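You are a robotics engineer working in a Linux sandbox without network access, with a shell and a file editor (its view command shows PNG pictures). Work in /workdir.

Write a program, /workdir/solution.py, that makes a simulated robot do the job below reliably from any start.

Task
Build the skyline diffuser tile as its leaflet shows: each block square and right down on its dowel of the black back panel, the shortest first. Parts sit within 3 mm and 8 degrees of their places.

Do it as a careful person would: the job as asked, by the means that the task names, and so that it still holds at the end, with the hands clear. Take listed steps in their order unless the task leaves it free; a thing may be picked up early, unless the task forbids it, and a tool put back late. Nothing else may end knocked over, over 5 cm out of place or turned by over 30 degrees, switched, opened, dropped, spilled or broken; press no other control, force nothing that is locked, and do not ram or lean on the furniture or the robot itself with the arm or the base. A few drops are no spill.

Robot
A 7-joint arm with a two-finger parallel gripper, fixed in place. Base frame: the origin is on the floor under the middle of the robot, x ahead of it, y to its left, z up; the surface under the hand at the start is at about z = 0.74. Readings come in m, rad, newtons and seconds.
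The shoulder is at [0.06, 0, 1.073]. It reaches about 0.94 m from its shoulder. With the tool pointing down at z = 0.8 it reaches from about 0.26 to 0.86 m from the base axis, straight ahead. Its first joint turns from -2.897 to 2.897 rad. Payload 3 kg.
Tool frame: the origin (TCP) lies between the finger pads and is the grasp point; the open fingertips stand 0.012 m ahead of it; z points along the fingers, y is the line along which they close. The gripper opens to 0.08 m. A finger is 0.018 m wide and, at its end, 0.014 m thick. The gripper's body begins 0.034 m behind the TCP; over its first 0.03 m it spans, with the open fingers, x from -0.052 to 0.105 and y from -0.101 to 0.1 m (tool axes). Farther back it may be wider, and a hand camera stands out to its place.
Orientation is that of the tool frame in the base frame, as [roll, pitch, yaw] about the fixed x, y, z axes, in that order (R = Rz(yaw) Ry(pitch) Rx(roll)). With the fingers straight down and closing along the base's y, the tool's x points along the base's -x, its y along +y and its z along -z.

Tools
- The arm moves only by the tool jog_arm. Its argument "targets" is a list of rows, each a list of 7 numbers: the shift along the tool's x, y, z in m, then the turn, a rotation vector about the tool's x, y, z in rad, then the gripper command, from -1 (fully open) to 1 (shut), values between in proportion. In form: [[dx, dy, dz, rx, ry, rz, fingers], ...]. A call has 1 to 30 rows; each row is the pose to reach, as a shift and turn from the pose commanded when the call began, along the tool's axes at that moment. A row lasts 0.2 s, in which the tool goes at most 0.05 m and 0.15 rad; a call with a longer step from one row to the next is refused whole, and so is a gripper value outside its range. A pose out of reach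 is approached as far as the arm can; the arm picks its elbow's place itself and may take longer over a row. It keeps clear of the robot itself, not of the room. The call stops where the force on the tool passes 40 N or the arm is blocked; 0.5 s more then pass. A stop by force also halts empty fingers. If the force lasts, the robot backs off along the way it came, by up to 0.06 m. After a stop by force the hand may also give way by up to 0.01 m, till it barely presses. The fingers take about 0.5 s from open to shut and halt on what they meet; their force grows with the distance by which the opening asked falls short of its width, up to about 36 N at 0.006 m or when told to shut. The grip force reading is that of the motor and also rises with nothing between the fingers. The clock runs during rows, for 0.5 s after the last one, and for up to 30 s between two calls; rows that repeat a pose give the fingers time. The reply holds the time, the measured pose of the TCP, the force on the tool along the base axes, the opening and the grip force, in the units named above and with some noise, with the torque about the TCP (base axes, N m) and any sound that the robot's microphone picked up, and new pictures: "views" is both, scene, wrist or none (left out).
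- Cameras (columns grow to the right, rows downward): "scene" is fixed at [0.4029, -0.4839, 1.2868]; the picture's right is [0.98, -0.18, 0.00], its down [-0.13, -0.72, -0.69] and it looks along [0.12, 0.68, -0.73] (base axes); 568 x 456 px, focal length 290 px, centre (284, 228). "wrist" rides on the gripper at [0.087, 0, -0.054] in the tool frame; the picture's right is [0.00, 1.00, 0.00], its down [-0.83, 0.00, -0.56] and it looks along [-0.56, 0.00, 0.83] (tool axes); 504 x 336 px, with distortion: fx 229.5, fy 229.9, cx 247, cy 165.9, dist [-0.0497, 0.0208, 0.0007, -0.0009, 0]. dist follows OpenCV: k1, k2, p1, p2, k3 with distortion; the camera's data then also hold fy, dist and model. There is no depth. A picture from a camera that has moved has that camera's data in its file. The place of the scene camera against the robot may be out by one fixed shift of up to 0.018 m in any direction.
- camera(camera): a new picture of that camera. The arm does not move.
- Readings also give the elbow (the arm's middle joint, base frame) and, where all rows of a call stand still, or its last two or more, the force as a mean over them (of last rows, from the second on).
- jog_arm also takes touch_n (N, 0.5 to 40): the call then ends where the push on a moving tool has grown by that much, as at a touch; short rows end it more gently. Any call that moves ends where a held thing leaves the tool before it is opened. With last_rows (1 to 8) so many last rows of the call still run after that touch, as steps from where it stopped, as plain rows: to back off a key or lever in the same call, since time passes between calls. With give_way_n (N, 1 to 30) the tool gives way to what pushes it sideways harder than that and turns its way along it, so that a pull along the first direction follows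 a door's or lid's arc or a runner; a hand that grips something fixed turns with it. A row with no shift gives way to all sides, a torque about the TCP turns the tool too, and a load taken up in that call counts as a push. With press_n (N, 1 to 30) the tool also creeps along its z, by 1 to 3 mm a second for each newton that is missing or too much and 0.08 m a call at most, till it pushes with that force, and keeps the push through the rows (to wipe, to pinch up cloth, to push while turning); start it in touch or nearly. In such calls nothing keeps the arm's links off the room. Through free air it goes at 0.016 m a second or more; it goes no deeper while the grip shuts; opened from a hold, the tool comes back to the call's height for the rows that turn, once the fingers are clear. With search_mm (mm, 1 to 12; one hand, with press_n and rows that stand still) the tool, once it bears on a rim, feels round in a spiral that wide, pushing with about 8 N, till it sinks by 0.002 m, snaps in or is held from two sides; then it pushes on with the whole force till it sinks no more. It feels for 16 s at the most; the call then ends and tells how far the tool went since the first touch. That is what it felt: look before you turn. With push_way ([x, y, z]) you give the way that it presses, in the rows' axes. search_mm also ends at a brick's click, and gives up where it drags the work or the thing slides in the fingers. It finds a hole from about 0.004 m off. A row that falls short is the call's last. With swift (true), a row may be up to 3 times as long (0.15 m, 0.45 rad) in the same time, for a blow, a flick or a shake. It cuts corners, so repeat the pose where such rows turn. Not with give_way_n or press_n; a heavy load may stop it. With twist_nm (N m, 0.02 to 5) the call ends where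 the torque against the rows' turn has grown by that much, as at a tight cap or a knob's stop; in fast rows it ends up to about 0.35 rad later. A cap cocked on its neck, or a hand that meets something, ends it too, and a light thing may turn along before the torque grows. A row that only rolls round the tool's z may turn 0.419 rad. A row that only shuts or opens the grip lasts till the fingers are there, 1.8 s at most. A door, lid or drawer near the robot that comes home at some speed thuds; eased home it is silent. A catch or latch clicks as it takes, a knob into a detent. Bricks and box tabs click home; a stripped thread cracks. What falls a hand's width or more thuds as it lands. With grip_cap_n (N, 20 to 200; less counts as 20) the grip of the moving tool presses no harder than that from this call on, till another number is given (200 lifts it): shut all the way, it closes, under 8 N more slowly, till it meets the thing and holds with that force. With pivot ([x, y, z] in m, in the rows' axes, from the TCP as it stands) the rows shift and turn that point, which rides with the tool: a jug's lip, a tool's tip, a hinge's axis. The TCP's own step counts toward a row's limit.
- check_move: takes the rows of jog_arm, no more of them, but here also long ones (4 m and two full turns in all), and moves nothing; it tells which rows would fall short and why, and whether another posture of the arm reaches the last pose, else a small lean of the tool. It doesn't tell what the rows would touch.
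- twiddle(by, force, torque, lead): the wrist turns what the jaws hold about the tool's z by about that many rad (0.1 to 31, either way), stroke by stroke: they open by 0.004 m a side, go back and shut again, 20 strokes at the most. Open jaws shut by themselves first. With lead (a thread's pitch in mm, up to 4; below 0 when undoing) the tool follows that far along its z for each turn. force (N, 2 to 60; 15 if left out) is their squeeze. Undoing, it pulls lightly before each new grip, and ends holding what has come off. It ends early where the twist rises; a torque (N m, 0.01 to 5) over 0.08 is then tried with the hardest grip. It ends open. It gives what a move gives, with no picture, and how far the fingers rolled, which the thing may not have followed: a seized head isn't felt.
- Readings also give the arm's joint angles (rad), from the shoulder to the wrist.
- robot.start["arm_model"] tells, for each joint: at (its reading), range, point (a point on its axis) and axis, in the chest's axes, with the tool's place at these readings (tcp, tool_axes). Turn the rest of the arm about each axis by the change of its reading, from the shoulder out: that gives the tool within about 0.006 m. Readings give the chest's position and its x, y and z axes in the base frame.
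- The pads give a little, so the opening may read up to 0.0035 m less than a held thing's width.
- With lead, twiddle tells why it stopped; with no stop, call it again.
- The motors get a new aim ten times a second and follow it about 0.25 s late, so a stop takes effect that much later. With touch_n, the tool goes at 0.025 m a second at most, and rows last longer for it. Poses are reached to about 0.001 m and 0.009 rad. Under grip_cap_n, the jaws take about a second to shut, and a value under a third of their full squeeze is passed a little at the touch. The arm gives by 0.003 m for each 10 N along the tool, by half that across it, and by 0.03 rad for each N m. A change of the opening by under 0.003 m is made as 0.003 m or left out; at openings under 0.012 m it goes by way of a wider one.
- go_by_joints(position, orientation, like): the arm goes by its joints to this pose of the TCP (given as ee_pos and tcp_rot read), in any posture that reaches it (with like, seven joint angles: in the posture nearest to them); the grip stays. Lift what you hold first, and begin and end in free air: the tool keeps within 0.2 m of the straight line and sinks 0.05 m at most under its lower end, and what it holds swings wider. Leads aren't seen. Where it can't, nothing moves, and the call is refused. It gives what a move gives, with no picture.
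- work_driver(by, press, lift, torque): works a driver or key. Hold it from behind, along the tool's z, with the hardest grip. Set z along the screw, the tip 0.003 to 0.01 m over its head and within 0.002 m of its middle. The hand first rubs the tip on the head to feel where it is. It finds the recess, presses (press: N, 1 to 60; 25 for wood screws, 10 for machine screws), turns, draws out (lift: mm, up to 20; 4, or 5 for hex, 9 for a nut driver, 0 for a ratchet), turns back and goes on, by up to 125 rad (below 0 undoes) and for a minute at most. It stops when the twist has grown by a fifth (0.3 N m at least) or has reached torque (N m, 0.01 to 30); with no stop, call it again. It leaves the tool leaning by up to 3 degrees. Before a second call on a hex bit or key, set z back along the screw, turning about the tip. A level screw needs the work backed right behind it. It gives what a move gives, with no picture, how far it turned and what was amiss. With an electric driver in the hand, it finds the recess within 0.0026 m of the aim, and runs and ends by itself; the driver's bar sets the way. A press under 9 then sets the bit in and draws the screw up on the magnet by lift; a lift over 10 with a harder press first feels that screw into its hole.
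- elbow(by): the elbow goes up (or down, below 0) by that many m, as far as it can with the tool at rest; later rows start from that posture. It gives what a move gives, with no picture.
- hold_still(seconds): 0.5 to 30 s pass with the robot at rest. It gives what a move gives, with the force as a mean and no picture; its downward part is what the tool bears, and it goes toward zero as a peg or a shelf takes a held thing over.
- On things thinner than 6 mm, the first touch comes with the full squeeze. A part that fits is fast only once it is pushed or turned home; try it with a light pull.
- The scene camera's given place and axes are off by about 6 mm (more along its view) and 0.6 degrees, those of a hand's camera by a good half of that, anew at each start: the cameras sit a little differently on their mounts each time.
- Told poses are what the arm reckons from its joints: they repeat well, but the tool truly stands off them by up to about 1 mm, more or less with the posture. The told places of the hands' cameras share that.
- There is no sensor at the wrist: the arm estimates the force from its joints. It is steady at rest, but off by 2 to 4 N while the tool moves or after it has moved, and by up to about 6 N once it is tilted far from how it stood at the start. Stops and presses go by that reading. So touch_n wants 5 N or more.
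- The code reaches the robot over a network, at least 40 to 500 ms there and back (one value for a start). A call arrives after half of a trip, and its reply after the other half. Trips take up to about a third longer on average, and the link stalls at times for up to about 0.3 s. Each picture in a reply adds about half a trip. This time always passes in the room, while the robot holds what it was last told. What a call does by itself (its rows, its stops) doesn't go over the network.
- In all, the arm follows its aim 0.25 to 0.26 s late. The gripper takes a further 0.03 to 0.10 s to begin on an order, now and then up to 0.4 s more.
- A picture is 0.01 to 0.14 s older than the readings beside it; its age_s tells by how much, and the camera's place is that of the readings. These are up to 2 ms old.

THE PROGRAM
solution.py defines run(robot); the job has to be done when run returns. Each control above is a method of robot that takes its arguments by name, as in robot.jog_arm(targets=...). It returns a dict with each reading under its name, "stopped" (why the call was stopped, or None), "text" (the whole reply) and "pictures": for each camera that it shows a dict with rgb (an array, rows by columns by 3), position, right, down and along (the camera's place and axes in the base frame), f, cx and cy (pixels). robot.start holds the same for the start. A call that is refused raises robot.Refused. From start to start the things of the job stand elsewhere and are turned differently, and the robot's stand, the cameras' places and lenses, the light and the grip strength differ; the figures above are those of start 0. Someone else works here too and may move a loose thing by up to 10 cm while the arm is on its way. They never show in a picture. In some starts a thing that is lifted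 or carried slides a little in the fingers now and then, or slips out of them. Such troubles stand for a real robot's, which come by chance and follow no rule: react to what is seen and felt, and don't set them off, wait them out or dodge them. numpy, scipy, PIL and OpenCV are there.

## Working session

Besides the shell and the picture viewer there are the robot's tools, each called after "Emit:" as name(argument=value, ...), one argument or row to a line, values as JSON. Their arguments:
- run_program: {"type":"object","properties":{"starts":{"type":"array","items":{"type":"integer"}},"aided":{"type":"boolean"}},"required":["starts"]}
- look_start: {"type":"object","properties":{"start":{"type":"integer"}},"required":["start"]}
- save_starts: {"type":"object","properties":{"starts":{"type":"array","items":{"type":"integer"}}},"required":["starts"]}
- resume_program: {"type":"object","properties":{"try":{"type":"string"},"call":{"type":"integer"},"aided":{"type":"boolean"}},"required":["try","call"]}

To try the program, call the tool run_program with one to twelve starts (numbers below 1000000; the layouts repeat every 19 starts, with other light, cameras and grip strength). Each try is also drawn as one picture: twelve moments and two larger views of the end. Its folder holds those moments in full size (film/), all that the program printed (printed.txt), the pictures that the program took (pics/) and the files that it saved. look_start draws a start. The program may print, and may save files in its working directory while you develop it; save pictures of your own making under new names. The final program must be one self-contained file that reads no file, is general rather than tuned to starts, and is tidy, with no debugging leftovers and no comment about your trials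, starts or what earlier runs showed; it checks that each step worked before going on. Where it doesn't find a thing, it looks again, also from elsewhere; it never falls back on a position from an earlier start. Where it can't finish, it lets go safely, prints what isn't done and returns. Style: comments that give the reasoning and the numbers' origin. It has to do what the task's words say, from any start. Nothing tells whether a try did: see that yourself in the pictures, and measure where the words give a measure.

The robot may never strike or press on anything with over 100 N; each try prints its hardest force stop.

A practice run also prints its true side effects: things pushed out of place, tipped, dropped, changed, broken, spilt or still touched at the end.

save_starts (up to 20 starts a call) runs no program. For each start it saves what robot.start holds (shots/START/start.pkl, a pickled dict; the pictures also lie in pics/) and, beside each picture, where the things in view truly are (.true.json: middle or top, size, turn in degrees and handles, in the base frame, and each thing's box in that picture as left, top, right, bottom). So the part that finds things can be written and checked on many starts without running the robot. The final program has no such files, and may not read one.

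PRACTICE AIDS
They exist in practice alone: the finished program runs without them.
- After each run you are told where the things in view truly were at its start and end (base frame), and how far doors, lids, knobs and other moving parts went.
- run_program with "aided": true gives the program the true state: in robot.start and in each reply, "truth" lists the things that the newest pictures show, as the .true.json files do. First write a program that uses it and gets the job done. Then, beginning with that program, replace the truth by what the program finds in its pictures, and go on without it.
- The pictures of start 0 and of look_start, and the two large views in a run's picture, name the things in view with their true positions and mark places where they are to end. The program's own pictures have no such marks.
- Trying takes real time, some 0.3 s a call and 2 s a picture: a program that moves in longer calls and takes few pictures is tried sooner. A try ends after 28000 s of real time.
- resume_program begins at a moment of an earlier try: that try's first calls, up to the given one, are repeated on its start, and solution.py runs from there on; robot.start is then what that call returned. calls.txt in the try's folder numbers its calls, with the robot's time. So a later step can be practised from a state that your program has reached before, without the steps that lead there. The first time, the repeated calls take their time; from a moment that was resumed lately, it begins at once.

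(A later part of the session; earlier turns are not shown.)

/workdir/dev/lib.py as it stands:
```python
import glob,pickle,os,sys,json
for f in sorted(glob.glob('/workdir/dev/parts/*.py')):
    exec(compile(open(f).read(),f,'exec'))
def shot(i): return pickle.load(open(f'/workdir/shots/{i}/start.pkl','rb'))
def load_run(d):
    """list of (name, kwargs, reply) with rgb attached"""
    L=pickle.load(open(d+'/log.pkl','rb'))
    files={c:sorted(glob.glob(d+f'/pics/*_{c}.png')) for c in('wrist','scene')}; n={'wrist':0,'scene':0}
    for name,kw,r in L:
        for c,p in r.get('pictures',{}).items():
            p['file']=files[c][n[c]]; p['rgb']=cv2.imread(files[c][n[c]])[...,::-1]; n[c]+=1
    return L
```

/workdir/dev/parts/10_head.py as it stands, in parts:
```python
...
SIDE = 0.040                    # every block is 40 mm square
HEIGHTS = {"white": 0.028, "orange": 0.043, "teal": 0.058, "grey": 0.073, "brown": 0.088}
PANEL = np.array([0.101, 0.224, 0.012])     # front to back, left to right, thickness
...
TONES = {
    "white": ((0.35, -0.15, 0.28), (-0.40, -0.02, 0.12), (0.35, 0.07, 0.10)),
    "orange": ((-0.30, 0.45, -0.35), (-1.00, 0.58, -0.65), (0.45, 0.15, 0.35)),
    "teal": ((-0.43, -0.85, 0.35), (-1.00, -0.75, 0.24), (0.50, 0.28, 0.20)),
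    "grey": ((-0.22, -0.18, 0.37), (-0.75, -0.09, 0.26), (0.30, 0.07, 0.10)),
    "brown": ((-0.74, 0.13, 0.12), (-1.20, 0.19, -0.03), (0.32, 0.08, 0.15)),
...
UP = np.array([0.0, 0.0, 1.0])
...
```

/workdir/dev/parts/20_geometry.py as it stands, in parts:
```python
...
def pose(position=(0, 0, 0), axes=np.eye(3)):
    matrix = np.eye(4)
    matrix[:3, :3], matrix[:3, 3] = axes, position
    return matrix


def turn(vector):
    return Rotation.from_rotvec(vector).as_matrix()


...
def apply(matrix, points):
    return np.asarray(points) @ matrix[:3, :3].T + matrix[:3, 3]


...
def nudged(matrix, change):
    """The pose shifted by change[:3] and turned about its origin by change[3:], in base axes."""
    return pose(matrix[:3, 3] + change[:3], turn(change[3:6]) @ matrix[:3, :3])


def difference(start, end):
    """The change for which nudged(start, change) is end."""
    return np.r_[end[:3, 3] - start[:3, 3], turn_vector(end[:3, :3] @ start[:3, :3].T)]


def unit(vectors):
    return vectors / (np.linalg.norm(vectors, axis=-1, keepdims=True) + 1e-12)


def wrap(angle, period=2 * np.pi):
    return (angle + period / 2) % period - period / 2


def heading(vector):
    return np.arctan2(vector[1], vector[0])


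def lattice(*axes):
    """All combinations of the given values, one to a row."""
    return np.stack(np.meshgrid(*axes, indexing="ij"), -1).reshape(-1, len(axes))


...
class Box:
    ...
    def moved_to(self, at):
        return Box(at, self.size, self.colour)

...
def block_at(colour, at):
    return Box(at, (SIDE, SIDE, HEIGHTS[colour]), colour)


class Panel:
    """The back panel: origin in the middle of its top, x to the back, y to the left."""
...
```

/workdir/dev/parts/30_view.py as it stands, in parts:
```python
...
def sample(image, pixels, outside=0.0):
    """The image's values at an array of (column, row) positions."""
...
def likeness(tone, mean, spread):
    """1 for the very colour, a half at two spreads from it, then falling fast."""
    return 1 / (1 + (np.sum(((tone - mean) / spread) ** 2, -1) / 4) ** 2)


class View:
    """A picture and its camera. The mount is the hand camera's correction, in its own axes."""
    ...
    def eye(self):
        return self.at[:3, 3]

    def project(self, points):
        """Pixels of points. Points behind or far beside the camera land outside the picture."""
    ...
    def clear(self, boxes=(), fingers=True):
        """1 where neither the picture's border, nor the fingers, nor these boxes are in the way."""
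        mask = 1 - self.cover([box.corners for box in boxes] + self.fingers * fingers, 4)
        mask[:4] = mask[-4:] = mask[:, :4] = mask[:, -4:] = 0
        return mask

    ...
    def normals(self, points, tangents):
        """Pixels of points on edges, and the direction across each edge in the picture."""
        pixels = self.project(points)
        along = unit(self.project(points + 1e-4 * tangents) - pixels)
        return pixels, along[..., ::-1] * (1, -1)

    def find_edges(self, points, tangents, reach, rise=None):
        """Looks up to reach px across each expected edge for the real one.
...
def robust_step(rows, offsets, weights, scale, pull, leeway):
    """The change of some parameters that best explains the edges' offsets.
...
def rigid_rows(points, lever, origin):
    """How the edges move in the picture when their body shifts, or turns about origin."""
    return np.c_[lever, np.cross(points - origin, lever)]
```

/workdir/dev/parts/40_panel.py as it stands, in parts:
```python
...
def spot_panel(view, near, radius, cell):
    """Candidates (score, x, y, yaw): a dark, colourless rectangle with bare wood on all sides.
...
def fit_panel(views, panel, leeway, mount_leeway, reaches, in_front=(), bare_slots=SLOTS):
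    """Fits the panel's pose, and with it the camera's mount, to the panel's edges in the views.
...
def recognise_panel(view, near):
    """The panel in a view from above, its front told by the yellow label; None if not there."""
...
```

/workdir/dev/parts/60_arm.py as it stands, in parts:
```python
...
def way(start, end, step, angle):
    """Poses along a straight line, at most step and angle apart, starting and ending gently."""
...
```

Emit:
run_program(
  starts=[19,1,2,3,4,9,12,15,17,18],
  aided=true,
)

```text
start 19: the program ran to its end; ended at 33 s after 19 calls; force stops 0; side effects: none; picture: runs/007_start19/film.png
truly, at the start (base frame, m): white diffuser block middle [0.758, 0.208, 0.754], turned 62.0 degrees; white diffuser block middle [0.557, -0.037, 0.754], turned -110.0 degrees; orange diffuser block middle [0.746, -0.25, 0.762], turned -167.0 degrees; orange diffuser block middle [0.556, 0.072, 0.762], turned -110.0 degrees; teal diffuser block middle [0.778, 0.105, 0.769], turned 23.0 degrees; teal diffuser block middle [0.584, -0.163, 0.769], turned -101.0 degrees; grey diffuser block middle [0.677, -0.327, 0.777], turned -84.0 degrees; grey diffuser block middle [0.498, 0.185, 0.777], turned 53.0 degrees; brown diffuser block middle [0.824, -0.144, 0.784], turned 94.0 degrees; brown diffuser block middle [0.619, 0.168, 0.784], turned -155.0 degrees; red scrap tray middle [0.53, -0.455, 0.752], turned -90.0 degrees
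truly, at the end (base frame, m): white diffuser block middle [0.758, 0.208, 0.754], turned 62.0 degrees; white diffuser block middle [0.557, -0.037, 0.754], turned -110.0 degrees; orange diffuser block middle [0.746, -0.25, 0.762], turned -167.0 degrees; orange diffuser block middle [0.556, 0.072, 0.762], turned -110.0 degrees; teal diffuser block middle [0.778, 0.105, 0.769], turned 23.0 degrees; teal diffuser block middle [0.584, -0.163, 0.769], turned -101.0 degrees; grey diffuser block middle [0.677, -0.327, 0.777], turned -84.0 degrees; grey diffuser block middle [0.498, 0.185, 0.777], turned 53.0 degrees; brown diffuser block middle [0.824, -0.144, 0.784], turned 94.0 degrees; brown diffuser block middle [0.619, 0.168, 0.784], turned -155.0 degrees; diffuser leaflet middle [1.004, -0.015, 0.873], turned -90.0 degrees

start 1: the program ran to its end; ended at 34 s after 19 calls; force stops 0; side effects: none; picture: runs/007_start1/film.png
truly, at the start (base frame, m): white diffuser block middle [0.618, 0.236, 0.754], turned 72.0 degrees; white diffuser block middle [0.38, -0.104, 0.754], turned -16.0 degrees; orange diffuser block middle [0.54, -0.351, 0.762], turned 112.0 degrees; orange diffuser block middle [0.418, 0.071, 0.762], turned -112.0 degrees; teal diffuser block middle [0.693, 0.172, 0.769], turned -64.0 degrees; teal diffuser block middle [0.459, -0.228, 0.769], turned -39.0 degrees; grey diffuser block middle [0.635, -0.278, 0.777], turned 134.0 degrees; grey diffuser block middle [0.503, 0.168, 0.777], turned -61.0 degrees; brown diffuser block middle [0.701, -0.14, 0.784], turned -39.0 degrees; brown diffuser block middle [0.404, 0.174, 0.784], turned -114.0 degrees; red scrap tray middle [0.38, -0.455, 0.752], turned -90.0 degrees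; microphone capsule middle [0.59, -0.495, 0.753], turned -90.0 degrees; microphone sleeve middle [0.59, -0.575, 0.77], turned -90.0 degrees
truly, at the end (base frame, m): white diffuser block middle [0.618, 0.236, 0.754], turned 72.0 degrees; white diffuser block middle [0.38, -0.104, 0.754], turned -16.0 degrees; orange diffuser block middle [0.418, 0.071, 0.762], turned -112.0 degrees; teal diffuser block middle [0.693, 0.172, 0.769], turned -64.0 degrees; teal diffuser block middle [0.459, -0.228, 0.769], turned -39.0 degrees; grey diffuser block middle [0.503, 0.168, 0.777], turned -61.0 degrees; brown diffuser block middle [0.701, -0.14, 0.784], turned -39.0 degrees; brown diffuser block middle [0.404, 0.174, 0.784], turned -114.0 degrees; diffuser leaflet middle [0.854, -0.015, 0.873], turned -90.0 degrees

start 2: the program ran to its end; ended at 37 s after 19 calls; force stops 0; side effects: none; picture: runs/007_start2/film.png
truly, at the start (base frame, m): white diffuser block middle [0.298, 0.552, 0.754], turned -120.0 degrees; white diffuser block middle [0.391, 0.29, 0.754], turned -2.0 degrees; orange diffuser block middle [0.671, 0.141, 0.762], turned -19.0 degrees; orange diffuser block middle [0.287, 0.289, 0.762], turned 130.0 degrees; teal diffuser block middle [0.401, 0.605, 0.769], turned -90.0 degrees; teal diffuser block middle [0.423, 0.201, 0.769], turned -49.0 degrees; grey diffuser block middle [0.67, 0.354, 0.777], turned -17.0 degrees; grey diffuser block middle [0.205, 0.3, 0.777], turned -65.0 degrees; brown diffuser block middle [0.601, 0.414, 0.784], turned 150.0 degrees; brown diffuser block middle [0.312, 0.383, 0.784], turned 32.0 degrees; diffuser leaflet middle [0.703, 0.584, 0.873], turned -44.0 degrees
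truly, at the end (base frame, m): white diffuser block middle [0.298, 0.552, 0.754], turned -120.0 degrees; white diffuser block middle [0.391, 0.29, 0.754], turned -2.0 degrees; orange diffuser block middle [0.671, 0.141, 0.762], turned -19.0 degrees; orange diffuser block middle [0.287, 0.289, 0.762], turned 130.0 degrees; teal diffuser block middle [0.401, 0.605, 0.769], turned -90.0 degrees; teal diffuser block middle [0.423, 0.201, 0.769], turned -49.0 degrees; grey diffuser block middle [0.67, 0.354, 0.777], turned -17.0 degrees; grey diffuser block middle [0.205, 0.3, 0.777], turned -65.0 degrees; brown diffuser block middle [0.601, 0.414, 0.784], turned 150.0 degrees; brown diffuser block middle [0.312, 0.383, 0.784], turned 32.0 degrees; diffuser leaflet middle [0.703, 0.584, 0.873], turned -44.0 degrees

start 3: the program ran to its end; ended at 35 s after 19 calls; force stops 0; side effects: none; picture: runs/007_start3/film.png
truly, at the start (base frame, m): white diffuser block middle [0.566, 0.321, 0.754], turned 24.0 degrees; white diffuser block middle [0.438, 0.16, 0.754], turned 101.0 degrees; orange diffuser block middle [0.483, -0.061, 0.762], turned 172.0 degrees; orange diffuser block middle [0.375, 0.137, 0.762], turned -85.0 degrees; teal diffuser block middle [0.65, 0.366, 0.769], turned -65.0 degrees; teal diffuser block middle [0.461, 0.022, 0.769], turned -108.0 degrees; grey diffuser block middle [0.65, -0.072, 0.777], turned -95.0 degrees; grey diffuser block middle [0.354, 0.218, 0.777], turned -36.0 degrees; brown diffuser block middle [0.556, -0.061, 0.784], turned 97.0 degrees; brown diffuser block middle [0.382, 0.338, 0.784], turned 148.0 degrees; red scrap tray middle [0.38, -0.305, 0.752], turned -90.0 degrees; microphone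 capsule middle [0.59, -0.345, 0.753], turned -90.0 degrees; microphone sleeve middle [0.59, -0.425, 0.77], turned -90.0 degrees
truly, at the end (base frame, m): white diffuser block middle [0.566, 0.321, 0.754], turned 24.0 degrees; white diffuser block middle [0.438, 0.16, 0.754], turned 101.0 degrees; orange diffuser block middle [0.483, -0.061, 0.762], turned 172.0 degrees; orange diffuser block middle [0.375, 0.137, 0.762], turned -85.0 degrees; teal diffuser block middle [0.65, 0.366, 0.769], turned -65.0 degrees; teal diffuser block middle [0.461, 0.022, 0.769], turned -108.0 degrees; grey diffuser block middle [0.65, -0.072, 0.777], turned -95.0 degrees; grey diffuser block middle [0.354, 0.218, 0.777], turned -36.0 degrees; brown diffuser block middle [0.556, -0.061, 0.784], turned 97.0 degrees; brown diffuser block middle [0.382, 0.338, 0.784], turned 148.0 degrees; diffuser leaflet middle [0.823, 0.114, 0.873], turned -95.0 degrees

start 4: the program ran to its end; ended at 34 s after 19 calls; force stops 0; side effects: none; picture: runs/007_start4/film.png
truly, at the start (base frame, m): white diffuser block middle [0.63, 0.247, 0.754], turned 1.0 degrees; white diffuser block middle [0.432, 0.099, 0.754], turned -88.0 degrees; orange diffuser block middle [0.712, -0.107, 0.762], turned -12.0 degrees; orange diffuser block middle [0.413, 0.176, 0.762], turned -112.0 degrees; teal diffuser block middle [0.712, 0.176, 0.769], turned -30.0 degrees; teal diffuser block middle [0.44, -0.062, 0.769], turned -97.0 degrees; grey diffuser block middle [0.537, -0.14, 0.777], turned -70.0 degrees; grey diffuser block middle [0.359, 0.107, 0.777], turned -102.0 degrees; brown diffuser block middle [0.668, -0.039, 0.784], turned -104.0 degrees; brown diffuser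 block middle [0.508, 0.228, 0.784], turned 52.0 degrees
truly, at the end (base frame, m): white diffuser block middle [0.63, 0.247, 0.754], turned 1.0 degrees; white diffuser block middle [0.432, 0.099, 0.754], turned -88.0 degrees; orange diffuser block middle [0.712, -0.107, 0.762], turned -12.0 degrees; orange diffuser block middle [0.413, 0.176, 0.762], turned -112.0 degrees; teal diffuser block middle [0.712, 0.176, 0.769], turned -30.0 degrees; teal diffuser block middle [0.44, -0.062, 0.769], turned -97.0 degrees; grey diffuser block middle [0.537, -0.14, 0.777], turned -70.0 degrees; grey diffuser block middle [0.359, 0.107, 0.777], turned -102.0 degrees; brown diffuser block middle [0.668, -0.039, 0.784], turned -104.0 degrees; brown diffuser block middle [0.508, 0.228, 0.784], turned 52.0 degrees; diffuser leaflet middle [0.86, 0.147, 0.873], turned -91.0 degrees

start 9: the program ran to its end; ended at 36 s after 19 calls; force stops 0; side effects: none; picture: runs/007_start9/film.png
truly, at the start (base frame, m): white diffuser block middle [0.242, 0.727, 0.754], turned 57.0 degrees; white diffuser block middle [0.315, 0.441, 0.754], turned -40.0 degrees; orange diffuser block middle [0.536, 0.313, 0.762], turned 46.0 degrees; orange diffuser block middle [0.26, 0.404, 0.762], turned 132.0 degrees; teal diffuser block middle [0.327, 0.767, 0.769], turned -59.0 degrees; teal diffuser block middle [0.322, 0.356, 0.769], turned -35.0 degrees; grey diffuser block middle [0.579, 0.246, 0.777], turned -117.0 degrees; grey diffuser block middle [0.175, 0.567, 0.777], turned -71.0 degrees; brown diffuser block middle [0.533, 0.524, 0.784], turned 58.0 degrees; brown diffuser block middle [0.212, 0.643, 0.784], turned 141.0 degrees; red scrap tray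 middle [0.555, 0.124, 0.752], turned -45.0 degrees; microphone capsule middle [0.732, 0.244, 0.753], turned -45.0 degrees; microphone sleeve middle [0.788, 0.188, 0.77], turned -45.0 degrees
truly, at the end (base frame, m): white diffuser block middle [0.242, 0.727, 0.754], turned 57.0 degrees; white diffuser block middle [0.315, 0.441, 0.754], turned -40.0 degrees; orange diffuser block middle [0.26, 0.404, 0.762], turned 132.0 degrees; teal diffuser block middle [0.327, 0.767, 0.769], turned -59.0 degrees; teal diffuser block middle [0.322, 0.356, 0.769], turned -35.0 degrees; grey diffuser block middle [0.175, 0.567, 0.777], turned -71.0 degrees; brown diffuser block middle [0.533, 0.524, 0.784], turned 58.0 degrees; brown diffuser block middle [0.212, 0.643, 0.784], turned 141.0 degrees; diffuser leaflet middle [0.531, 0.821, 0.873], turned -45.0 degrees

start 12: the program ran to its end; ended at 38 s after 19 calls; force stops 0; side effects: none; picture: runs/007_start12/film.png
truly, at the start (base frame, m): white diffuser block middle [0.582, 0.291, 0.754], turned 153.0 degrees; white diffuser block middle [0.415, 0.07, 0.754], turned -95.0 degrees; orange diffuser block middle [0.549, -0.189, 0.762], turned 178.0 degrees; orange diffuser block middle [0.434, 0.152, 0.762], turned -118.0 degrees; teal diffuser block middle [0.67, 0.243, 0.769], turned -75.0 degrees; teal diffuser block middle [0.339, -0.083, 0.769], turned -147.0 degrees; grey diffuser block middle [0.545, -0.314, 0.777], turned -40.0 degrees; grey diffuser block middle [0.32, 0.191, 0.777], turned -57.0 degrees; brown diffuser block middle [0.692, -0.122, 0.784], turned 14.0 degrees; brown diffuser block middle [0.506, 0.217, 0.784], turned 43.0 degrees; red scrap tray middle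 [0.38, -0.405, 0.752], turned -90.0 degrees
truly, at the end (base frame, m): white diffuser block middle [0.582, 0.291, 0.754], turned 153.0 degrees; white diffuser block middle [0.415, 0.07, 0.754], turned -95.0 degrees; orange diffuser block middle [0.549, -0.189, 0.762], turned 178.0 degrees; orange diffuser block middle [0.434, 0.152, 0.762], turned -118.0 degrees; teal diffuser block middle [0.67, 0.243, 0.769], turned -75.0 degrees; teal diffuser block middle [0.339, -0.083, 0.769], turned -147.0 degrees; grey diffuser block middle [0.545, -0.314, 0.777], turned -40.0 degrees; grey diffuser block middle [0.32, 0.191, 0.777], turned -57.0 degrees; brown diffuser block middle [0.692, -0.122, 0.784], turned 14.0 degrees; brown diffuser block middle [0.506, 0.217, 0.784], turned 43.0 degrees; diffuser leaflet middle [0.856, 0.0, 0.873], turned -92.0 degrees

start 15: the program ran to its end; ended at 34 s after 19 calls; force stops 0; side effects: none; picture: runs/007_start15/film.png
truly, at the start (base frame, m): white diffuser block middle [0.147, 0.674, 0.754], turned -131.0 degrees; white diffuser block middle [0.298, 0.389, 0.754], turned -50.0 degrees; orange diffuser block middle [0.548, 0.254, 0.762], turned 1.0 degrees; orange diffuser block middle [0.209, 0.492, 0.762], turned -76.0 degrees; teal diffuser block middle [0.256, 0.751, 0.769], turned 176.0 degrees; teal diffuser block middle [0.287, 0.267, 0.769], turned -11.0 degrees; grey diffuser block middle [0.593, 0.354, 0.777], turned -14.0 degrees; grey diffuser block middle [0.11, 0.408, 0.777], turned 133.0 degrees; brown diffuser block middle [0.432, 0.329, 0.784], turned -93.0 degrees; brown diffuser block middle [0.033, 0.53, 0.784], turned -25.0 degrees; red scrap tray middle [0.52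, 0.088, 0.752], turned -45.0 degrees; diffuser leaflet middle [0.505, 0.635, 0.873], turned -43.0 degrees; microphone capsule middle [0.697, 0.209, 0.753], turned -45.0 degrees; microphone sleeve middle [0.753, 0.152, 0.77], turned -45.0 degrees
truly, at the end (base frame, m): white diffuser block middle [0.147, 0.674, 0.754], turned -131.0 degrees; white diffuser block middle [0.298, 0.389, 0.754], turned -50.0 degrees; orange diffuser block middle [0.209, 0.492, 0.762], turned -76.0 degrees; teal diffuser block middle [0.256, 0.751, 0.769], turned 176.0 degrees; teal diffuser block middle [0.287, 0.267, 0.769], turned -11.0 degrees; grey diffuser block middle [0.11, 0.408, 0.777], turned 133.0 degrees; brown diffuser block middle [0.432, 0.329, 0.784], turned -93.0 degrees; brown diffuser block middle [0.033, 0.53, 0.784], turned -25.0 degrees; diffuser leaflet middle [0.505, 0.635, 0.873], turned -43.0 degrees

start 17: the program ran to its end; ended at 37 s after 19 calls; force stops 0; side effects: none; picture: runs/007_start17/film.png
truly, at the start (base frame, m): white diffuser block middle [0.634, 0.284, 0.754], turned 118.0 degrees; white diffuser block middle [0.343, -0.013, 0.754], turned -94.0 degrees; orange diffuser block middle [0.4, -0.121, 0.762], turned -21.0 degrees; orange diffuser block middle [0.383, 0.153, 0.762], turned -94.0 degrees; teal diffuser block middle [0.697, 0.367, 0.769], turned -138.0 degrees; teal diffuser block middle [0.421, 0.067, 0.769], turned -75.0 degrees; grey diffuser block middle [0.544, -0.103, 0.777], turned 159.0 degrees; grey diffuser block middle [0.354, 0.307, 0.777], turned -44.0 degrees; brown diffuser block middle [0.661, 0.031, 0.784], turned -156.0 degrees; brown diffuser block middle [0.443,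 0.26, 0.784], turned 178.0 degrees
truly, at the end (base frame, m): white diffuser block middle [0.634, 0.284, 0.754], turned 118.0 degrees; white diffuser block middle [0.343, -0.013, 0.754], turned -94.0 degrees; orange diffuser block middle [0.4, -0.121, 0.762], turned -21.0 degrees; orange diffuser block middle [0.383, 0.153, 0.762], turned -94.0 degrees; teal diffuser block middle [0.697, 0.367, 0.769], turned -138.0 degrees; teal diffuser block middle [0.421, 0.067, 0.769], turned -75.0 degrees; grey diffuser block middle [0.544, -0.103, 0.777], turned 159.0 degrees; grey diffuser block middle [0.354, 0.307, 0.777], turned -44.0 degrees; brown diffuser block middle [0.661, 0.031, 0.784], turned -156.0 degrees; brown diffuser block middle [0.443, 0.26, 0.784], turned 178.0 degrees; diffuser leaflet middle [0.827, 0.089, 0.873], turned -97.0 degrees

start 18: the program ran to its end; ended at 37 s after 19 calls; force stops 0; side effects: none; picture: runs/007_start18/film.png
truly, at the start (base frame, m): white diffuser block middle [0.568, 0.242, 0.754], turned -120.0 degrees; white diffuser block middle [0.313, 0.028, 0.754], turned 61.0 degrees; orange diffuser block middle [0.62, -0.309, 0.762], turned -90.0 degrees; orange diffuser block middle [0.4, 0.051, 0.762], turned 20.0 degrees; teal diffuser block middle [0.66, 0.197, 0.769], turned -60.0 degrees; teal diffuser block middle [0.461, -0.127, 0.769], turned 131.0 degrees; grey diffuser block middle [0.681, -0.241, 0.777], turned 3.0 degrees; grey diffuser block middle [0.324, 0.137, 0.777], turned -123.0 degrees; brown diffuser block middle [0.626, -0.152, 0.784], turned -115.0 degrees; brown diffuser block middle [0.432, 0.19, 0.784], turned -34.0 degrees; red scrap tray middle [0.38, -0.405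, 0.752], turned -90.0 degrees; microphone capsule middle [0.59, -0.445, 0.753], turned -90.0 degrees; microphone sleeve middle [0.59, -0.525, 0.77], turned -90.0 degrees
truly, at the end (base frame, m): white diffuser block middle [0.568, 0.242, 0.754], turned -120.0 degrees; white diffuser block middle [0.313, 0.028, 0.754], turned 61.0 degrees; orange diffuser block middle [0.4, 0.051, 0.762], turned 20.0 degrees; teal diffuser block middle [0.66, 0.197, 0.769], turned -60.0 degrees; teal diffuser block middle [0.461, -0.127, 0.769], turned 131.0 degrees; grey diffuser block middle [0.324, 0.137, 0.777], turned -123.0 degrees; brown diffuser block middle [0.626, -0.152, 0.784], turned -115.0 degrees; brown diffuser block middle [0.432, 0.19, 0.784], turned -34.0 degrees; diffuser leaflet middle [0.81, 0.027, 0.873], turned -89.0 degrees
```

```bash
cd /workdir; for R in $(ls -d runs/* | tail -10); do echo $R $(grep -v '^$' $R/printed.txt | tail -1| cut -c1-250); done
```

```text
runs/007_start1 panel [ 0.5396 -0.016 0.7545] -0.0019 0.9914346895074947 [-1.8 2.3 -1.9 3.1 7.4 -4. ]
runs/007_start12 panel [0.5396 0.0346 0.7537] 0.0011 0.9925373134328358 [-0.5 -0.4 0.6 1.6 -0.1 -1.4]
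runs/007_start15 panel [0.3227 0.5135 0.7545] 0.7842 0.9625267665952891 [-1.6 1. -1. -5.3 -1.7 -6.5]
runs/007_start17 panel [0.5403 0.1348 0.7533] -0.0003 0.9665226781857451 [-1.4 3.3 -7.8 -3.7 6.6 1.2]
runs/007_start18 panel [0.5395 0.0348 0.7535] 0.0008 0.9957219251336898 [-2.1 -1.7 1.4 0.2 -1.5 0.9]
runs/007_start19 panel [ 0.6897 -0.0161 0.7529] -0.0012 0.9936034115138592 [-0.3 4.5 2.1 2.4 1.2 -1.6]
runs/007_start2 panel [0.4276 0.4073 0.7539] 0.7849 0.9262032085561497 [-1.1 1.6 -2.8 1.9 -3.6 6.7]
runs/007_start3 panel [0.5399 0.1355 0.7533] -0.001 0.9797441364605544 [-1.1 0.5 8.4 -5.8 -1.8 -3.4]
runs/007_start4 panel [0.5403 0.0846 0.7528] 0.0003 0.9582887700534759 [ 1.6 0.9 -1.6 -3.3 14.1 6.1]
runs/007_start9 panel [0.3569 0.5475 0.7535] 0.7858 0.9626068376068376 [-3.8 1.3 -2.5 -2.3 -2.6 0.7]
```

```bash
cd /workdir/dev; cat > parts/50_blocks.py <<'E'
# ------------------------------------------------------------------------------ the blocks

FACE_NORMALS = np.r_[np.eye(3), -np.eye(3)]
EDGE_FACES = np.array([pair for pair in itertools.combinations(range(6), 2) if pair[1] - pair[0] != 3])


def edge_points(size, count):
    """count points on each of a box's twelve edges, their tangents, and the two faces of each."""
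    first, second = FACE_NORMALS[EDGE_FACES.T]
    tangents = np.cross(first, second)
    points = (first + second)[:, None] + np.linspace(-0.75, 0.75, count)[:, None] * tangents[:, None]
    return points.reshape(-1, 3) * size / 2, np.repeat(tangents, count, 0), np.repeat(EDGE_FACES, count, 0)


def facing(eyes, size):
    """How squarely each of a box's six faces looks at eyes given in the box's own frame."""
    return np.sum(unit(eyes[..., None, :] - FACE_NORMALS * size / 2) * FACE_NORMALS, -1)


def rate_poses(views, masks, colour, poses):
    """How well a block at each pose explains the views (0 to 1), and how much of it they show.

    A block is there if the pictures have edges along its visible edges and its colour on its
    visible faces. masks: per view, 1 where nothing is in the way.
    """
    size = np.array([SIDE, SIDE, HEIGHTS[colour]])
    centres, axes = poses[:, None, :3, 3], np.swapaxes(poses[:, :3, :3], 1, 2)
    points, tangents, faces = edge_points(size, 4)
    points, tangents = points @ axes + centres, tangents @ axes
    patch = lattice((-0.55, 0.55), (-0.55, 0.55), (0,))
    spots = np.concatenate([n + np.roll(patch, k % 3 + 1, axis=1) for k, n in enumerate(FACE_NORMALS)])
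    spots = (spots * size / 2) @ axes + centres
    on_top, on_side, spread = np.array(TONES[colour])
    upward = np.clip(np.repeat(FACE_NORMALS, 4, 0) @ axes, 0, 1)[..., 2:]
    expected = on_side + (on_top - on_side) * upward
    total = shown = 0
    for view, mask in zip(views, masks):
        square = facing(np.einsum("nij,nj->ni", axes, view.eye - centres[:, 0]), size)
        pixels, across = view.normals(points, tangents)
        visible = square[:, faces].max(-1) > 0
        weight = visible * sample(mask, pixels)
        x, y = across[..., 0], across[..., 1]
        slope = np.sum(sample(view.slopes, pixels) * np.stack([x * x, 2 * x * y, y * y], -1), -1)
        # Wood grain and soft shadows change by about 0.02 a pixel, a block's edges by 0.1 or more.
        edges = np.sum(weight * slope / (slope + 0.045 ** 2), 1) / (weight.sum(1) + 1e-6)
        pixels = view.project(spots)
        area = np.repeat(np.maximum(square, 0), 4, 1) * sample(mask, pixels)
        paint = np.sum(area * likeness(sample(view.tone, pixels), expected, spread), 1) / (area.sum(1) + 1e-6)
        share = (weight.sum(1) / visible.sum(1).clip(1)) ** 2
        total, shown = total + share * edges * paint, shown + share
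    return total / np.maximum(shown, 0.5), shown


def rate_block(views, masks, block):
    score, shown = rate_poses(views, masks, block.colour, block.at[None])
    return score[0], shown[0]


def best_pose(views, masks, colour, poses):
    return block_at(colour, poses[np.argmax(rate_poses(views, masks, colour, poses)[0])])


def variations(at, shifts, turns):
    """The pose under every combination of the shifts and the turns, both in base axes."""
    poses = np.tile(at, (len(shifts), len(turns), 1, 1))
    poses[:, :, :3, :3] = turn(turns) @ at[:3, :3]
    poses[:, :, :3, 3] += shifts[:, None]
    return poses.reshape(-1, 4, 4)


def fit_block(views, masks, block, leeway, reaches=(3, 2, 1.5), believed=None, frame=np.eye(3)):
    """Moves the block until its edges lie on those in the views, to a fraction of a pixel.

    leeway: how far it may lie from the believed pose, in shifts and turns along frame's axes.
    Returns the block and the share of its visible edge points that were found.
    """
    believed = block.at if believed is None else believed
    basis = np.kron(np.eye(2), frame)
    local, directions, faces = edge_points(block.size, 9)
    for reach in reaches:
        points, tangents = apply(block.at, local), directions @ block.axes.T
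        rows, offsets, weights = [], [], []
        for view, mask in zip(views, masks):
            square = facing((view.eye - block.centre) @ block.axes, block.size)[faces]
            # The two edges of a face seen under 4 px wide blur into one another.
            narrow = 4 * np.linalg.norm(view.eye - block.centre) / (view.focal[0] * SIDE)
            usable = (square.max(-1) > 0) & ~np.any((square > 0) & (square < narrow), -1)
            usable &= sample(mask, view.project(points)) > 0.99
            offset, strength, lever = view.find_edges(points, tangents, reach)
            rows.append(rigid_rows(points, lever, block.centre)[usable] @ basis)
            offsets.append(offset[usable])
            weights.append(np.clip(strength / 0.04 - 0.5, 0, 1)[usable])
        rows, offsets, weights = (np.concatenate(part) for part in (rows, offsets, weights))
        step = robust_step(rows, offsets, weights, reach / 4, difference(block.at, believed) @ basis,
                           np.asarray(leeway) + 1e-9)
        block = block.moved_to(nudged(block.at, basis @ step))
    found = (weights > 0) & (abs(offsets - rows @ step) < 1)
    return block, found.sum() / max(len(found), 20)


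def colour_spots(views, masks, colour, height, grid, cell):
    """Places on a level grid where a patch of the colour, a block's top in size, lies at height."""
    on_top, _, spread = np.array(TONES[colour])
    points = grid + UP * height
    votes = shown = 0
    for view, mask in zip(views, masks):
        pixels = view.project(points)
        votes = votes + sample(likeness(view.tone, on_top, spread).astype(np.float32) * mask, pixels)
        shown = shown + sample(mask, pixels)
    agreed = (votes / np.maximum(shown, 1)).astype(np.float32)
    # Less the surroundings, so that wide areas of paper or floor do not count.
    score = cv2.blur(agreed, (round(0.024 / cell),) * 2) - cv2.blur(agreed, (round(0.09 / cell),) * 2)
    peaks = np.argwhere((score == maximum_filter(score, round(0.04 / cell))) & (score > 0.15))
    return [points[tuple(peak)] for peak in sorted(peaks, key=lambda peak: -score[tuple(peak)])[:8]]


def resting_block(views, masks, colour, top_centre, lying):
    """The best block that stands, or lies on its side, with its top face about there."""
    height = SIDE if lying else HEIGHTS[colour]
    at = pose(top_centre - UP * height / 2, turn([0, np.pi / 2 * lying, 0]))
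    ticks = np.arange(-3, 4) * (0.005 if lying else 0.003)
    yaws = np.radians(np.arange(0, 180 if lying else 90, 7.5))
    block = best_pose(views, masks, colour, variations(at, lattice(ticks, ticks, [0]), lattice([0], [0], yaws)))
    return fit_block(views, masks, block, [0.005, 0.005, 0.001, 0, 0, 0.1])


E
cat > t7.py <<'E'
from lib import *
import time
def prep(d):
    L=load_run(d); views=[]; last=None; T={}
    for name,kw,r in L:
        if name=='jog_arm': last=r
        if name=='camera': views.append(View({**last,**r}))
        for t in r.get('truth',[]): T[(t['name'],tuple(t['centre']))]=t
    views=views[:8]
    b=spot_panel(views[0],(0.45,0.2),0.5,0.005)[0]
    panel=recognise_panel(views[0],b[1:3])
    panel,share=fit_panel(views, panel, [0.01, 0.01, 0.003, 0, 0, 0.03], [0.005] * 3 + [0.01] * 3, (8, 5, 3, 2, 1.5))
    return views,panel,list(T.values())
if __name__=='__main__':
  ext=[]
  for d in sorted(glob.glob('/workdir/runs/00[67]_*')):
    views,panel,T=prep(d); t0=time.time()
    V=views[:3]; M=[v.clear() for v in V]; cell=0.003
    xs,ys=np.arange(-.36,.30,cell),np.arange(-.52,.40,cell)
    grid=apply(panel.at,lattice(xs,ys,[-PANEL[2]])).reshape(len(xs),len(ys),3)
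    good=[];bad=[];errs=[]
    for c in HEIGHTS:
        tt=[t for t in T if t['name'].startswith(c+' diff')]
        ext+=[apply(np.linalg.inv(panel.at),t['centre'])[:2] for t in tt]
        for p in colour_spots(V,M,c,HEIGHTS[c],grid,cell):
            b,share=resting_block(V,M,c,p,False); sc,sh=rate_block(V,M,b)
            t=min(tt,key=lambda t:np.linalg.norm(b.centre-t['centre'])); e=b.centre-t['centre']
            if np.linalg.norm(e)<0.006: good.append((round(sc,2),round(share,2),c)); errs.append(np.r_[e*1000,np.degrees(wrap(heading(b.axes[:,0])-np.radians(t['yaw']),np.pi/2))])
            else: bad.append((round(sc,2),round(share,2),c))
    f=lambda l:' '.join('%.2f/%.2f%s'%(a,b,c[:2]) for a,b,c in l)
    print(d[-7:],len(good),'good',f(sorted(good)[:3]),'| bad',len(bad),f(sorted(bad)[::-1][:3]),'| err',np.abs(errs).max(0).round(1),'%.1fs'%(time.time()-t0))
  print(np.min(ext,0),np.max(ext,0))
E
python3 t7.py
```

```text
_start7 10 good 0.57/0.95gr 0.67/0.91wh 0.75/0.95wh | bad 29 0.37/0.29br 0.35/0.42wh 0.30/0.27wh | err [1.3 1.  2.  0.7] 1.7s
_start1 10 good 0.68/0.99gr 0.70/0.83wh 0.70/0.83wh | bad 30 0.33/0.39wh 0.31/0.60wh 0.26/0.14wh | err [0.7 1.6 3.2 0.8] 1.9s
start12 10 good 0.64/1.00gr 0.72/0.99wh 0.73/0.96br | bad 29 0.37/0.36br 0.35/0.46wh 0.31/0.28wh | err [1.2 0.8 2.1 1.4] 1.8s
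start15 10 good 0.68/0.90wh 0.72/0.88br 0.72/0.95gr | bad 29 0.35/0.19br 0.34/0.52wh 0.29/0.52wh | err [1.8 2.2 3.6 1.6] 1.8s
start17 9 good 0.63/0.94wh 0.63/0.98gr 0.68/0.77wh | bad 31 0.28/0.38wh 0.28/0.30wh 0.27/0.18wh | err [1.2 1.7 1.4 0.9] 1.9s
start18 10 good 0.64/0.82gr 0.68/0.99gr 0.72/0.94br | bad 30 0.40/0.40br 0.32/0.37wh 0.30/0.59br | err [0.9 1.5 1.8 0.7] 1.8s
start19 10 good 0.49/0.95gr 0.63/0.95br 0.71/0.94wh | bad 30 0.31/0.32wh 0.25/0.43wh 0.25/0.18wh | err [1.1 2.  1.8 1. ] 1.8s
_start2 9 good 0.54/0.87gr 0.61/0.89wh 0.62/0.99br | bad 31 0.39/0.27br 0.33/0.31wh 0.26/0.20wh | err [1.1 2.5 1.9 0.8] 1.9s
_start3 10 good 0.65/0.97gr 0.68/0.99gr 0.70/0.94wh | bad 29 0.32/0.29wh 0.30/0.42wh 0.26/0.20wh | err [1.  2.6 2.4 1.1] 1.7s
_start4 9 good 0.65/0.96or 0.69/1.00gr 0.72/0.91wh | bad 30 0.39/0.44wh 0.32/0.32wh 0.31/0.54br | err [2.2 1.4 1.4 1.1] 1.6s
_start9 10 good 0.68/0.88wh 0.69/0.99gr 0.72/0.94gr | bad 30 0.37/0.24br 0.30/0.33wh 0.27/0.41wh | err [1.2 2.1 2.2 1.6] 1.6s
[-0.23560183 -0.37019206] [0.17169893 0.25634391]
```

```bash
cd /workdir/dev; cat > t8.py <<'E'
from t7 import *
for d in sorted(glob.glob('/workdir/runs/00[67]_*')):
    views,panel,T=prep(d)
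    out=d[-7:]
    for fixz in (0,1):
        p=panel
        if fixz:
            at=panel.at.copy(); at[2,3]=0.752
            p,share=fit_panel(views,Panel(at),[0.01,0.01,0,0,0,0.03],[0.005]*3+[0.01]*3,(3,2,1.5))
        sh=[]
        for v in views[4:]:
            q,_=fit_panel([v],p,[0.002,0.002,0,0,0,0.01],np.zeros(6),(2,1.5)); sh.append(apply(np.linalg.inv(p.at),q.at[:3,3])[:2]*1000)
        out+=' | '+str((p.at[:3,3]*1000).round(1))+' '+' '.join('%.1f,%.1f'%tuple(s) for s in sh)
    print(out)
    if d[-2:] in('17','t2','t4'):
      V=views[:3]; M=[v.clear() for v in V]
      for t in T:
        if 'block' not in t['name']: continue
        c=t['name'].split()[0]; top=np.array(t['centre'])+UP*HEIGHTS[c]/2
        cell=.003; xs,ys=np.arange(-.36,.30,cell),np.arange(-.52,.40,cell)
        grid=apply(panel.at,lattice(xs,ys,[-PANEL[2]])).reshape(len(xs),len(ys),3)
        dd=min(np.linalg.norm(p-top) for p in colour_spots(V,M,c,HEIGHTS[c],grid,cell))
        b,share=resting_block(V,M,c,top,False)
        if dd>0.008: print('   ',c,round(dd,3),share,rate_block(V,M,b),[sample(v.tone,v.project(top)).round(2).tolist() for v in V])
E
python3 t8.py
```

```text
_start7 | [428.2 547.9 753. ] 0.0,0.1 -0.4,0.0 -0.0,-0.2 -0.0,0.1 | [428.2 547.9 752. ] 0.1,0.0 0.1,0.0 -0.2,-0.2 -0.0,0.1
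_start1 | [539.6 -16.  754.5] -0.1,0.3 -0.2,0.3 0.0,-0.1 -0.1,-0.2 | [539.5 -16.  752. ] 0.0,0.0 1.0,0.3 -0.3,-0.1 0.0,-0.0
start12 | [539.6  34.6 753.7] -0.1,0.1 -0.2,0.2 0.0,0.1 -0.0,-0.3 | [539.5  34.6 752. ] -0.0,-0.1 0.7,0.2 -0.1,0.1 0.0,-0.1
start15 | [322.7 513.5 754.5] -0.1,0.1 0.0,-0.3 0.0,0.2 -0.0,-0.9 | [322.8 513.3 752. ] -0.0,0.0 1.3,-0.1 -0.3,0.3 0.0,-0.6
start17 | [540.3 134.8 753.3] -0.0,-0.1 -0.2,0.1 -0.0,0.1 0.0,-0.0 | [540.3 134.8 752. ] 0.0,-0.2 0.4,0.1 -0.3,0.0 0.0,0.0
    orange 0.008 1.0 (np.float64(0.7732802064811476), np.float64(3.0)) [[-0.4300000071525574, 0.49000000953674316, -0.25999999046325684], [-0.36000001430511475, 0.46000000834465027, -0.23000000417232513], [-0.33000001311302185, 0.46000000834465027, -0.28999999165534973]]
    brown 0.315 0.97 (np.float64(0.68570839971728), np.float64(1.4228395061728396)) [[-2.069999933242798, 0.03999999910593033, 0.12999999523162842], [-1.0, -0.17000000178813934, 0.3400000035762787], [-1.1299999952316284, 0.20999999344348907, 0.029999999329447746]]
    brown 0.01 1.0 (np.float64(0.8395523049247179), np.float64(3.0)) [[-0.7599999904632568, 0.10000000149011612, 0.12999999523162842], [-0.7599999904632568, 0.05000000074505806, 0.17000000178813934], [-0.6700000166893005, 0.10999999940395355, 0.12999999523162842]]
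start18 | [539.5  34.8 753.5] -0.0,0.1 -0.1,0.5 0.0,-0.0 -0.0,-0.2 | [539.5  34.8 752. ] -0.0,0.0 0.6,0.5 -0.2,-0.0 -0.0,-0.1
start19 | [689.7 -16.1 752.9] -0.1,-0.0 -0.2,-0.1 -0.0,0.1 0.0,-0.3 | [689.7 -16.1 752. ] -0.1,-0.0 0.2,-0.1 -0.2,0.2 0.0,-0.2
_start2 | [427.6 407.3 753.9] -0.1,0.0 -0.2,0.2 -0.0,0.1 -0.0,-0.2 | [427.5 407.2 752. ] -0.0,-0.1 0.7,0.1 -0.3,0.1 0.0,-0.1
    white 0.01 0.8888888888888888 (np.float64(0.6105129631261685), np.float64(3.0)) [[0.30000001192092896, -0.12999999523162842, 0.23999999463558197], [0.3100000023841858, -0.27000001072883606, 0.25999999046325684], [0.2800000011920929, -0.27000001072883606, 0.27000001072883606]]
    white 0.203 0.9382716049382716 (np.float64(0.5499293571860374), np.float64(3.0)) [[0.3799999952316284, -0.18000000715255737, 0.3199999928474426], [0.3199999928474426, -0.25, 0.3100000023841858], [0.3400000035762787, -0.3100000023841858, 0.3700000047683716]]
    grey 0.009 0.953125 (np.float64(0.6949520515824718), np.float64(2.147819843557146)) [[-0.3499999940395355, -0.20999999344348907, 0.4399999976158142], [-0.23000000417232513, -0.18000000715255737, 0.3799999952316284], [-0.6399999856948853, -0.14000000059604645, 0.33000001311302185]]
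    brown 0.008 0.9424460431654677 (np.float64(0.7903996371916338), np.float64(1.5218317479263117)) [[-1.5, 0.05999999865889549, 0.14000000059604645], [0.10999999940395355, -0.1899999976158142, 0.3700000047683716], [-0.9200000166893005, 0.1599999964237213, 0.07999999821186066]]
    brown 0.011 0.9876543209876543 (np.float64(0.6257945245364774), np.float64(3.0)) [[-0.33000001311302185, 0.029999999329447746, 0.20999999344348907], [-0.550000011920929, 0.029999999329447746, 0.2199999988079071], [-0.6600000262260437, 0.10000000149011612, 0.1599999964237213]]
_start3 | [539.9 135.5 753.3] -0.1,-0.0 -0.2,0.3 -0.1,0.0 -0.0,-0.1 | [539.8 135.5 752. ] -0.0,-0.0 0.4,0.3 -0.3,0.0 0.0,-0.1
_start4 | [540.3  84.6 752.8] -0.0,0.2 -0.1,0.5 0.0,-0.2 -0.1,-0.1 | [540.3  84.6 752. ] -0.0,0.2 0.3,0.4 -0.1,-0.3 -0.0,-0.1
    white 0.008 0.9191919191919192 (np.float64(0.751376869044249), np.float64(3.0)) [[0.33000001311302185, -0.12999999523162842, 0.2800000011920929], [0.3700000047683716, -0.15000000596046448, 0.3100000023841858], [0.18000000715255737, -0.10999999940395355, 0.2199999988079071]]
    orange 0.011 0.9821428571428571 (np.float64(0.6352489908535729), np.float64(1.0375663976610443)) [[-1.0399999618530273, -0.15000000596046448, 0.4099999964237213], [0.11999999731779099, -0.14000000059604645, 0.38999998569488525], [-0.9200000166893005, 0.550000011920929, -0.5299999713897705]]
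    grey 0.011 0.9920634920634921 (np.float64(0.7610977958940821), np.float64(3.0)) [[-0.25999999046325684, -0.23000000417232513, 0.4699999988079071], [-0.14000000059604645, -0.1899999976158142, 0.4300000071525574], [-0.14000000059604645, -0.20999999344348907, 0.4399999976158142]]
    brown 0.257 0.9504950495049505 (np.float64(0.7140823884660467), np.float64(1.7600308641975309)) [[-0.8999999761581421, 0.12999999523162842, 0.1899999976158142], [-1.1699999570846558, -0.12999999523162842, 0.3700000047683716], [-1.1299999952316284, 0.20000000298023224, 0.029999999329447746]]
_start9 | [356.9 547.5 753.5] -0.0,0.1 -0.0,0.2 -0.0,0.0 -0.1,-0.3 | [356.9 547.4 752. ] -0.0,0.0 0.7,0.2 -0.2,0.0 -0.0,-0.2
```

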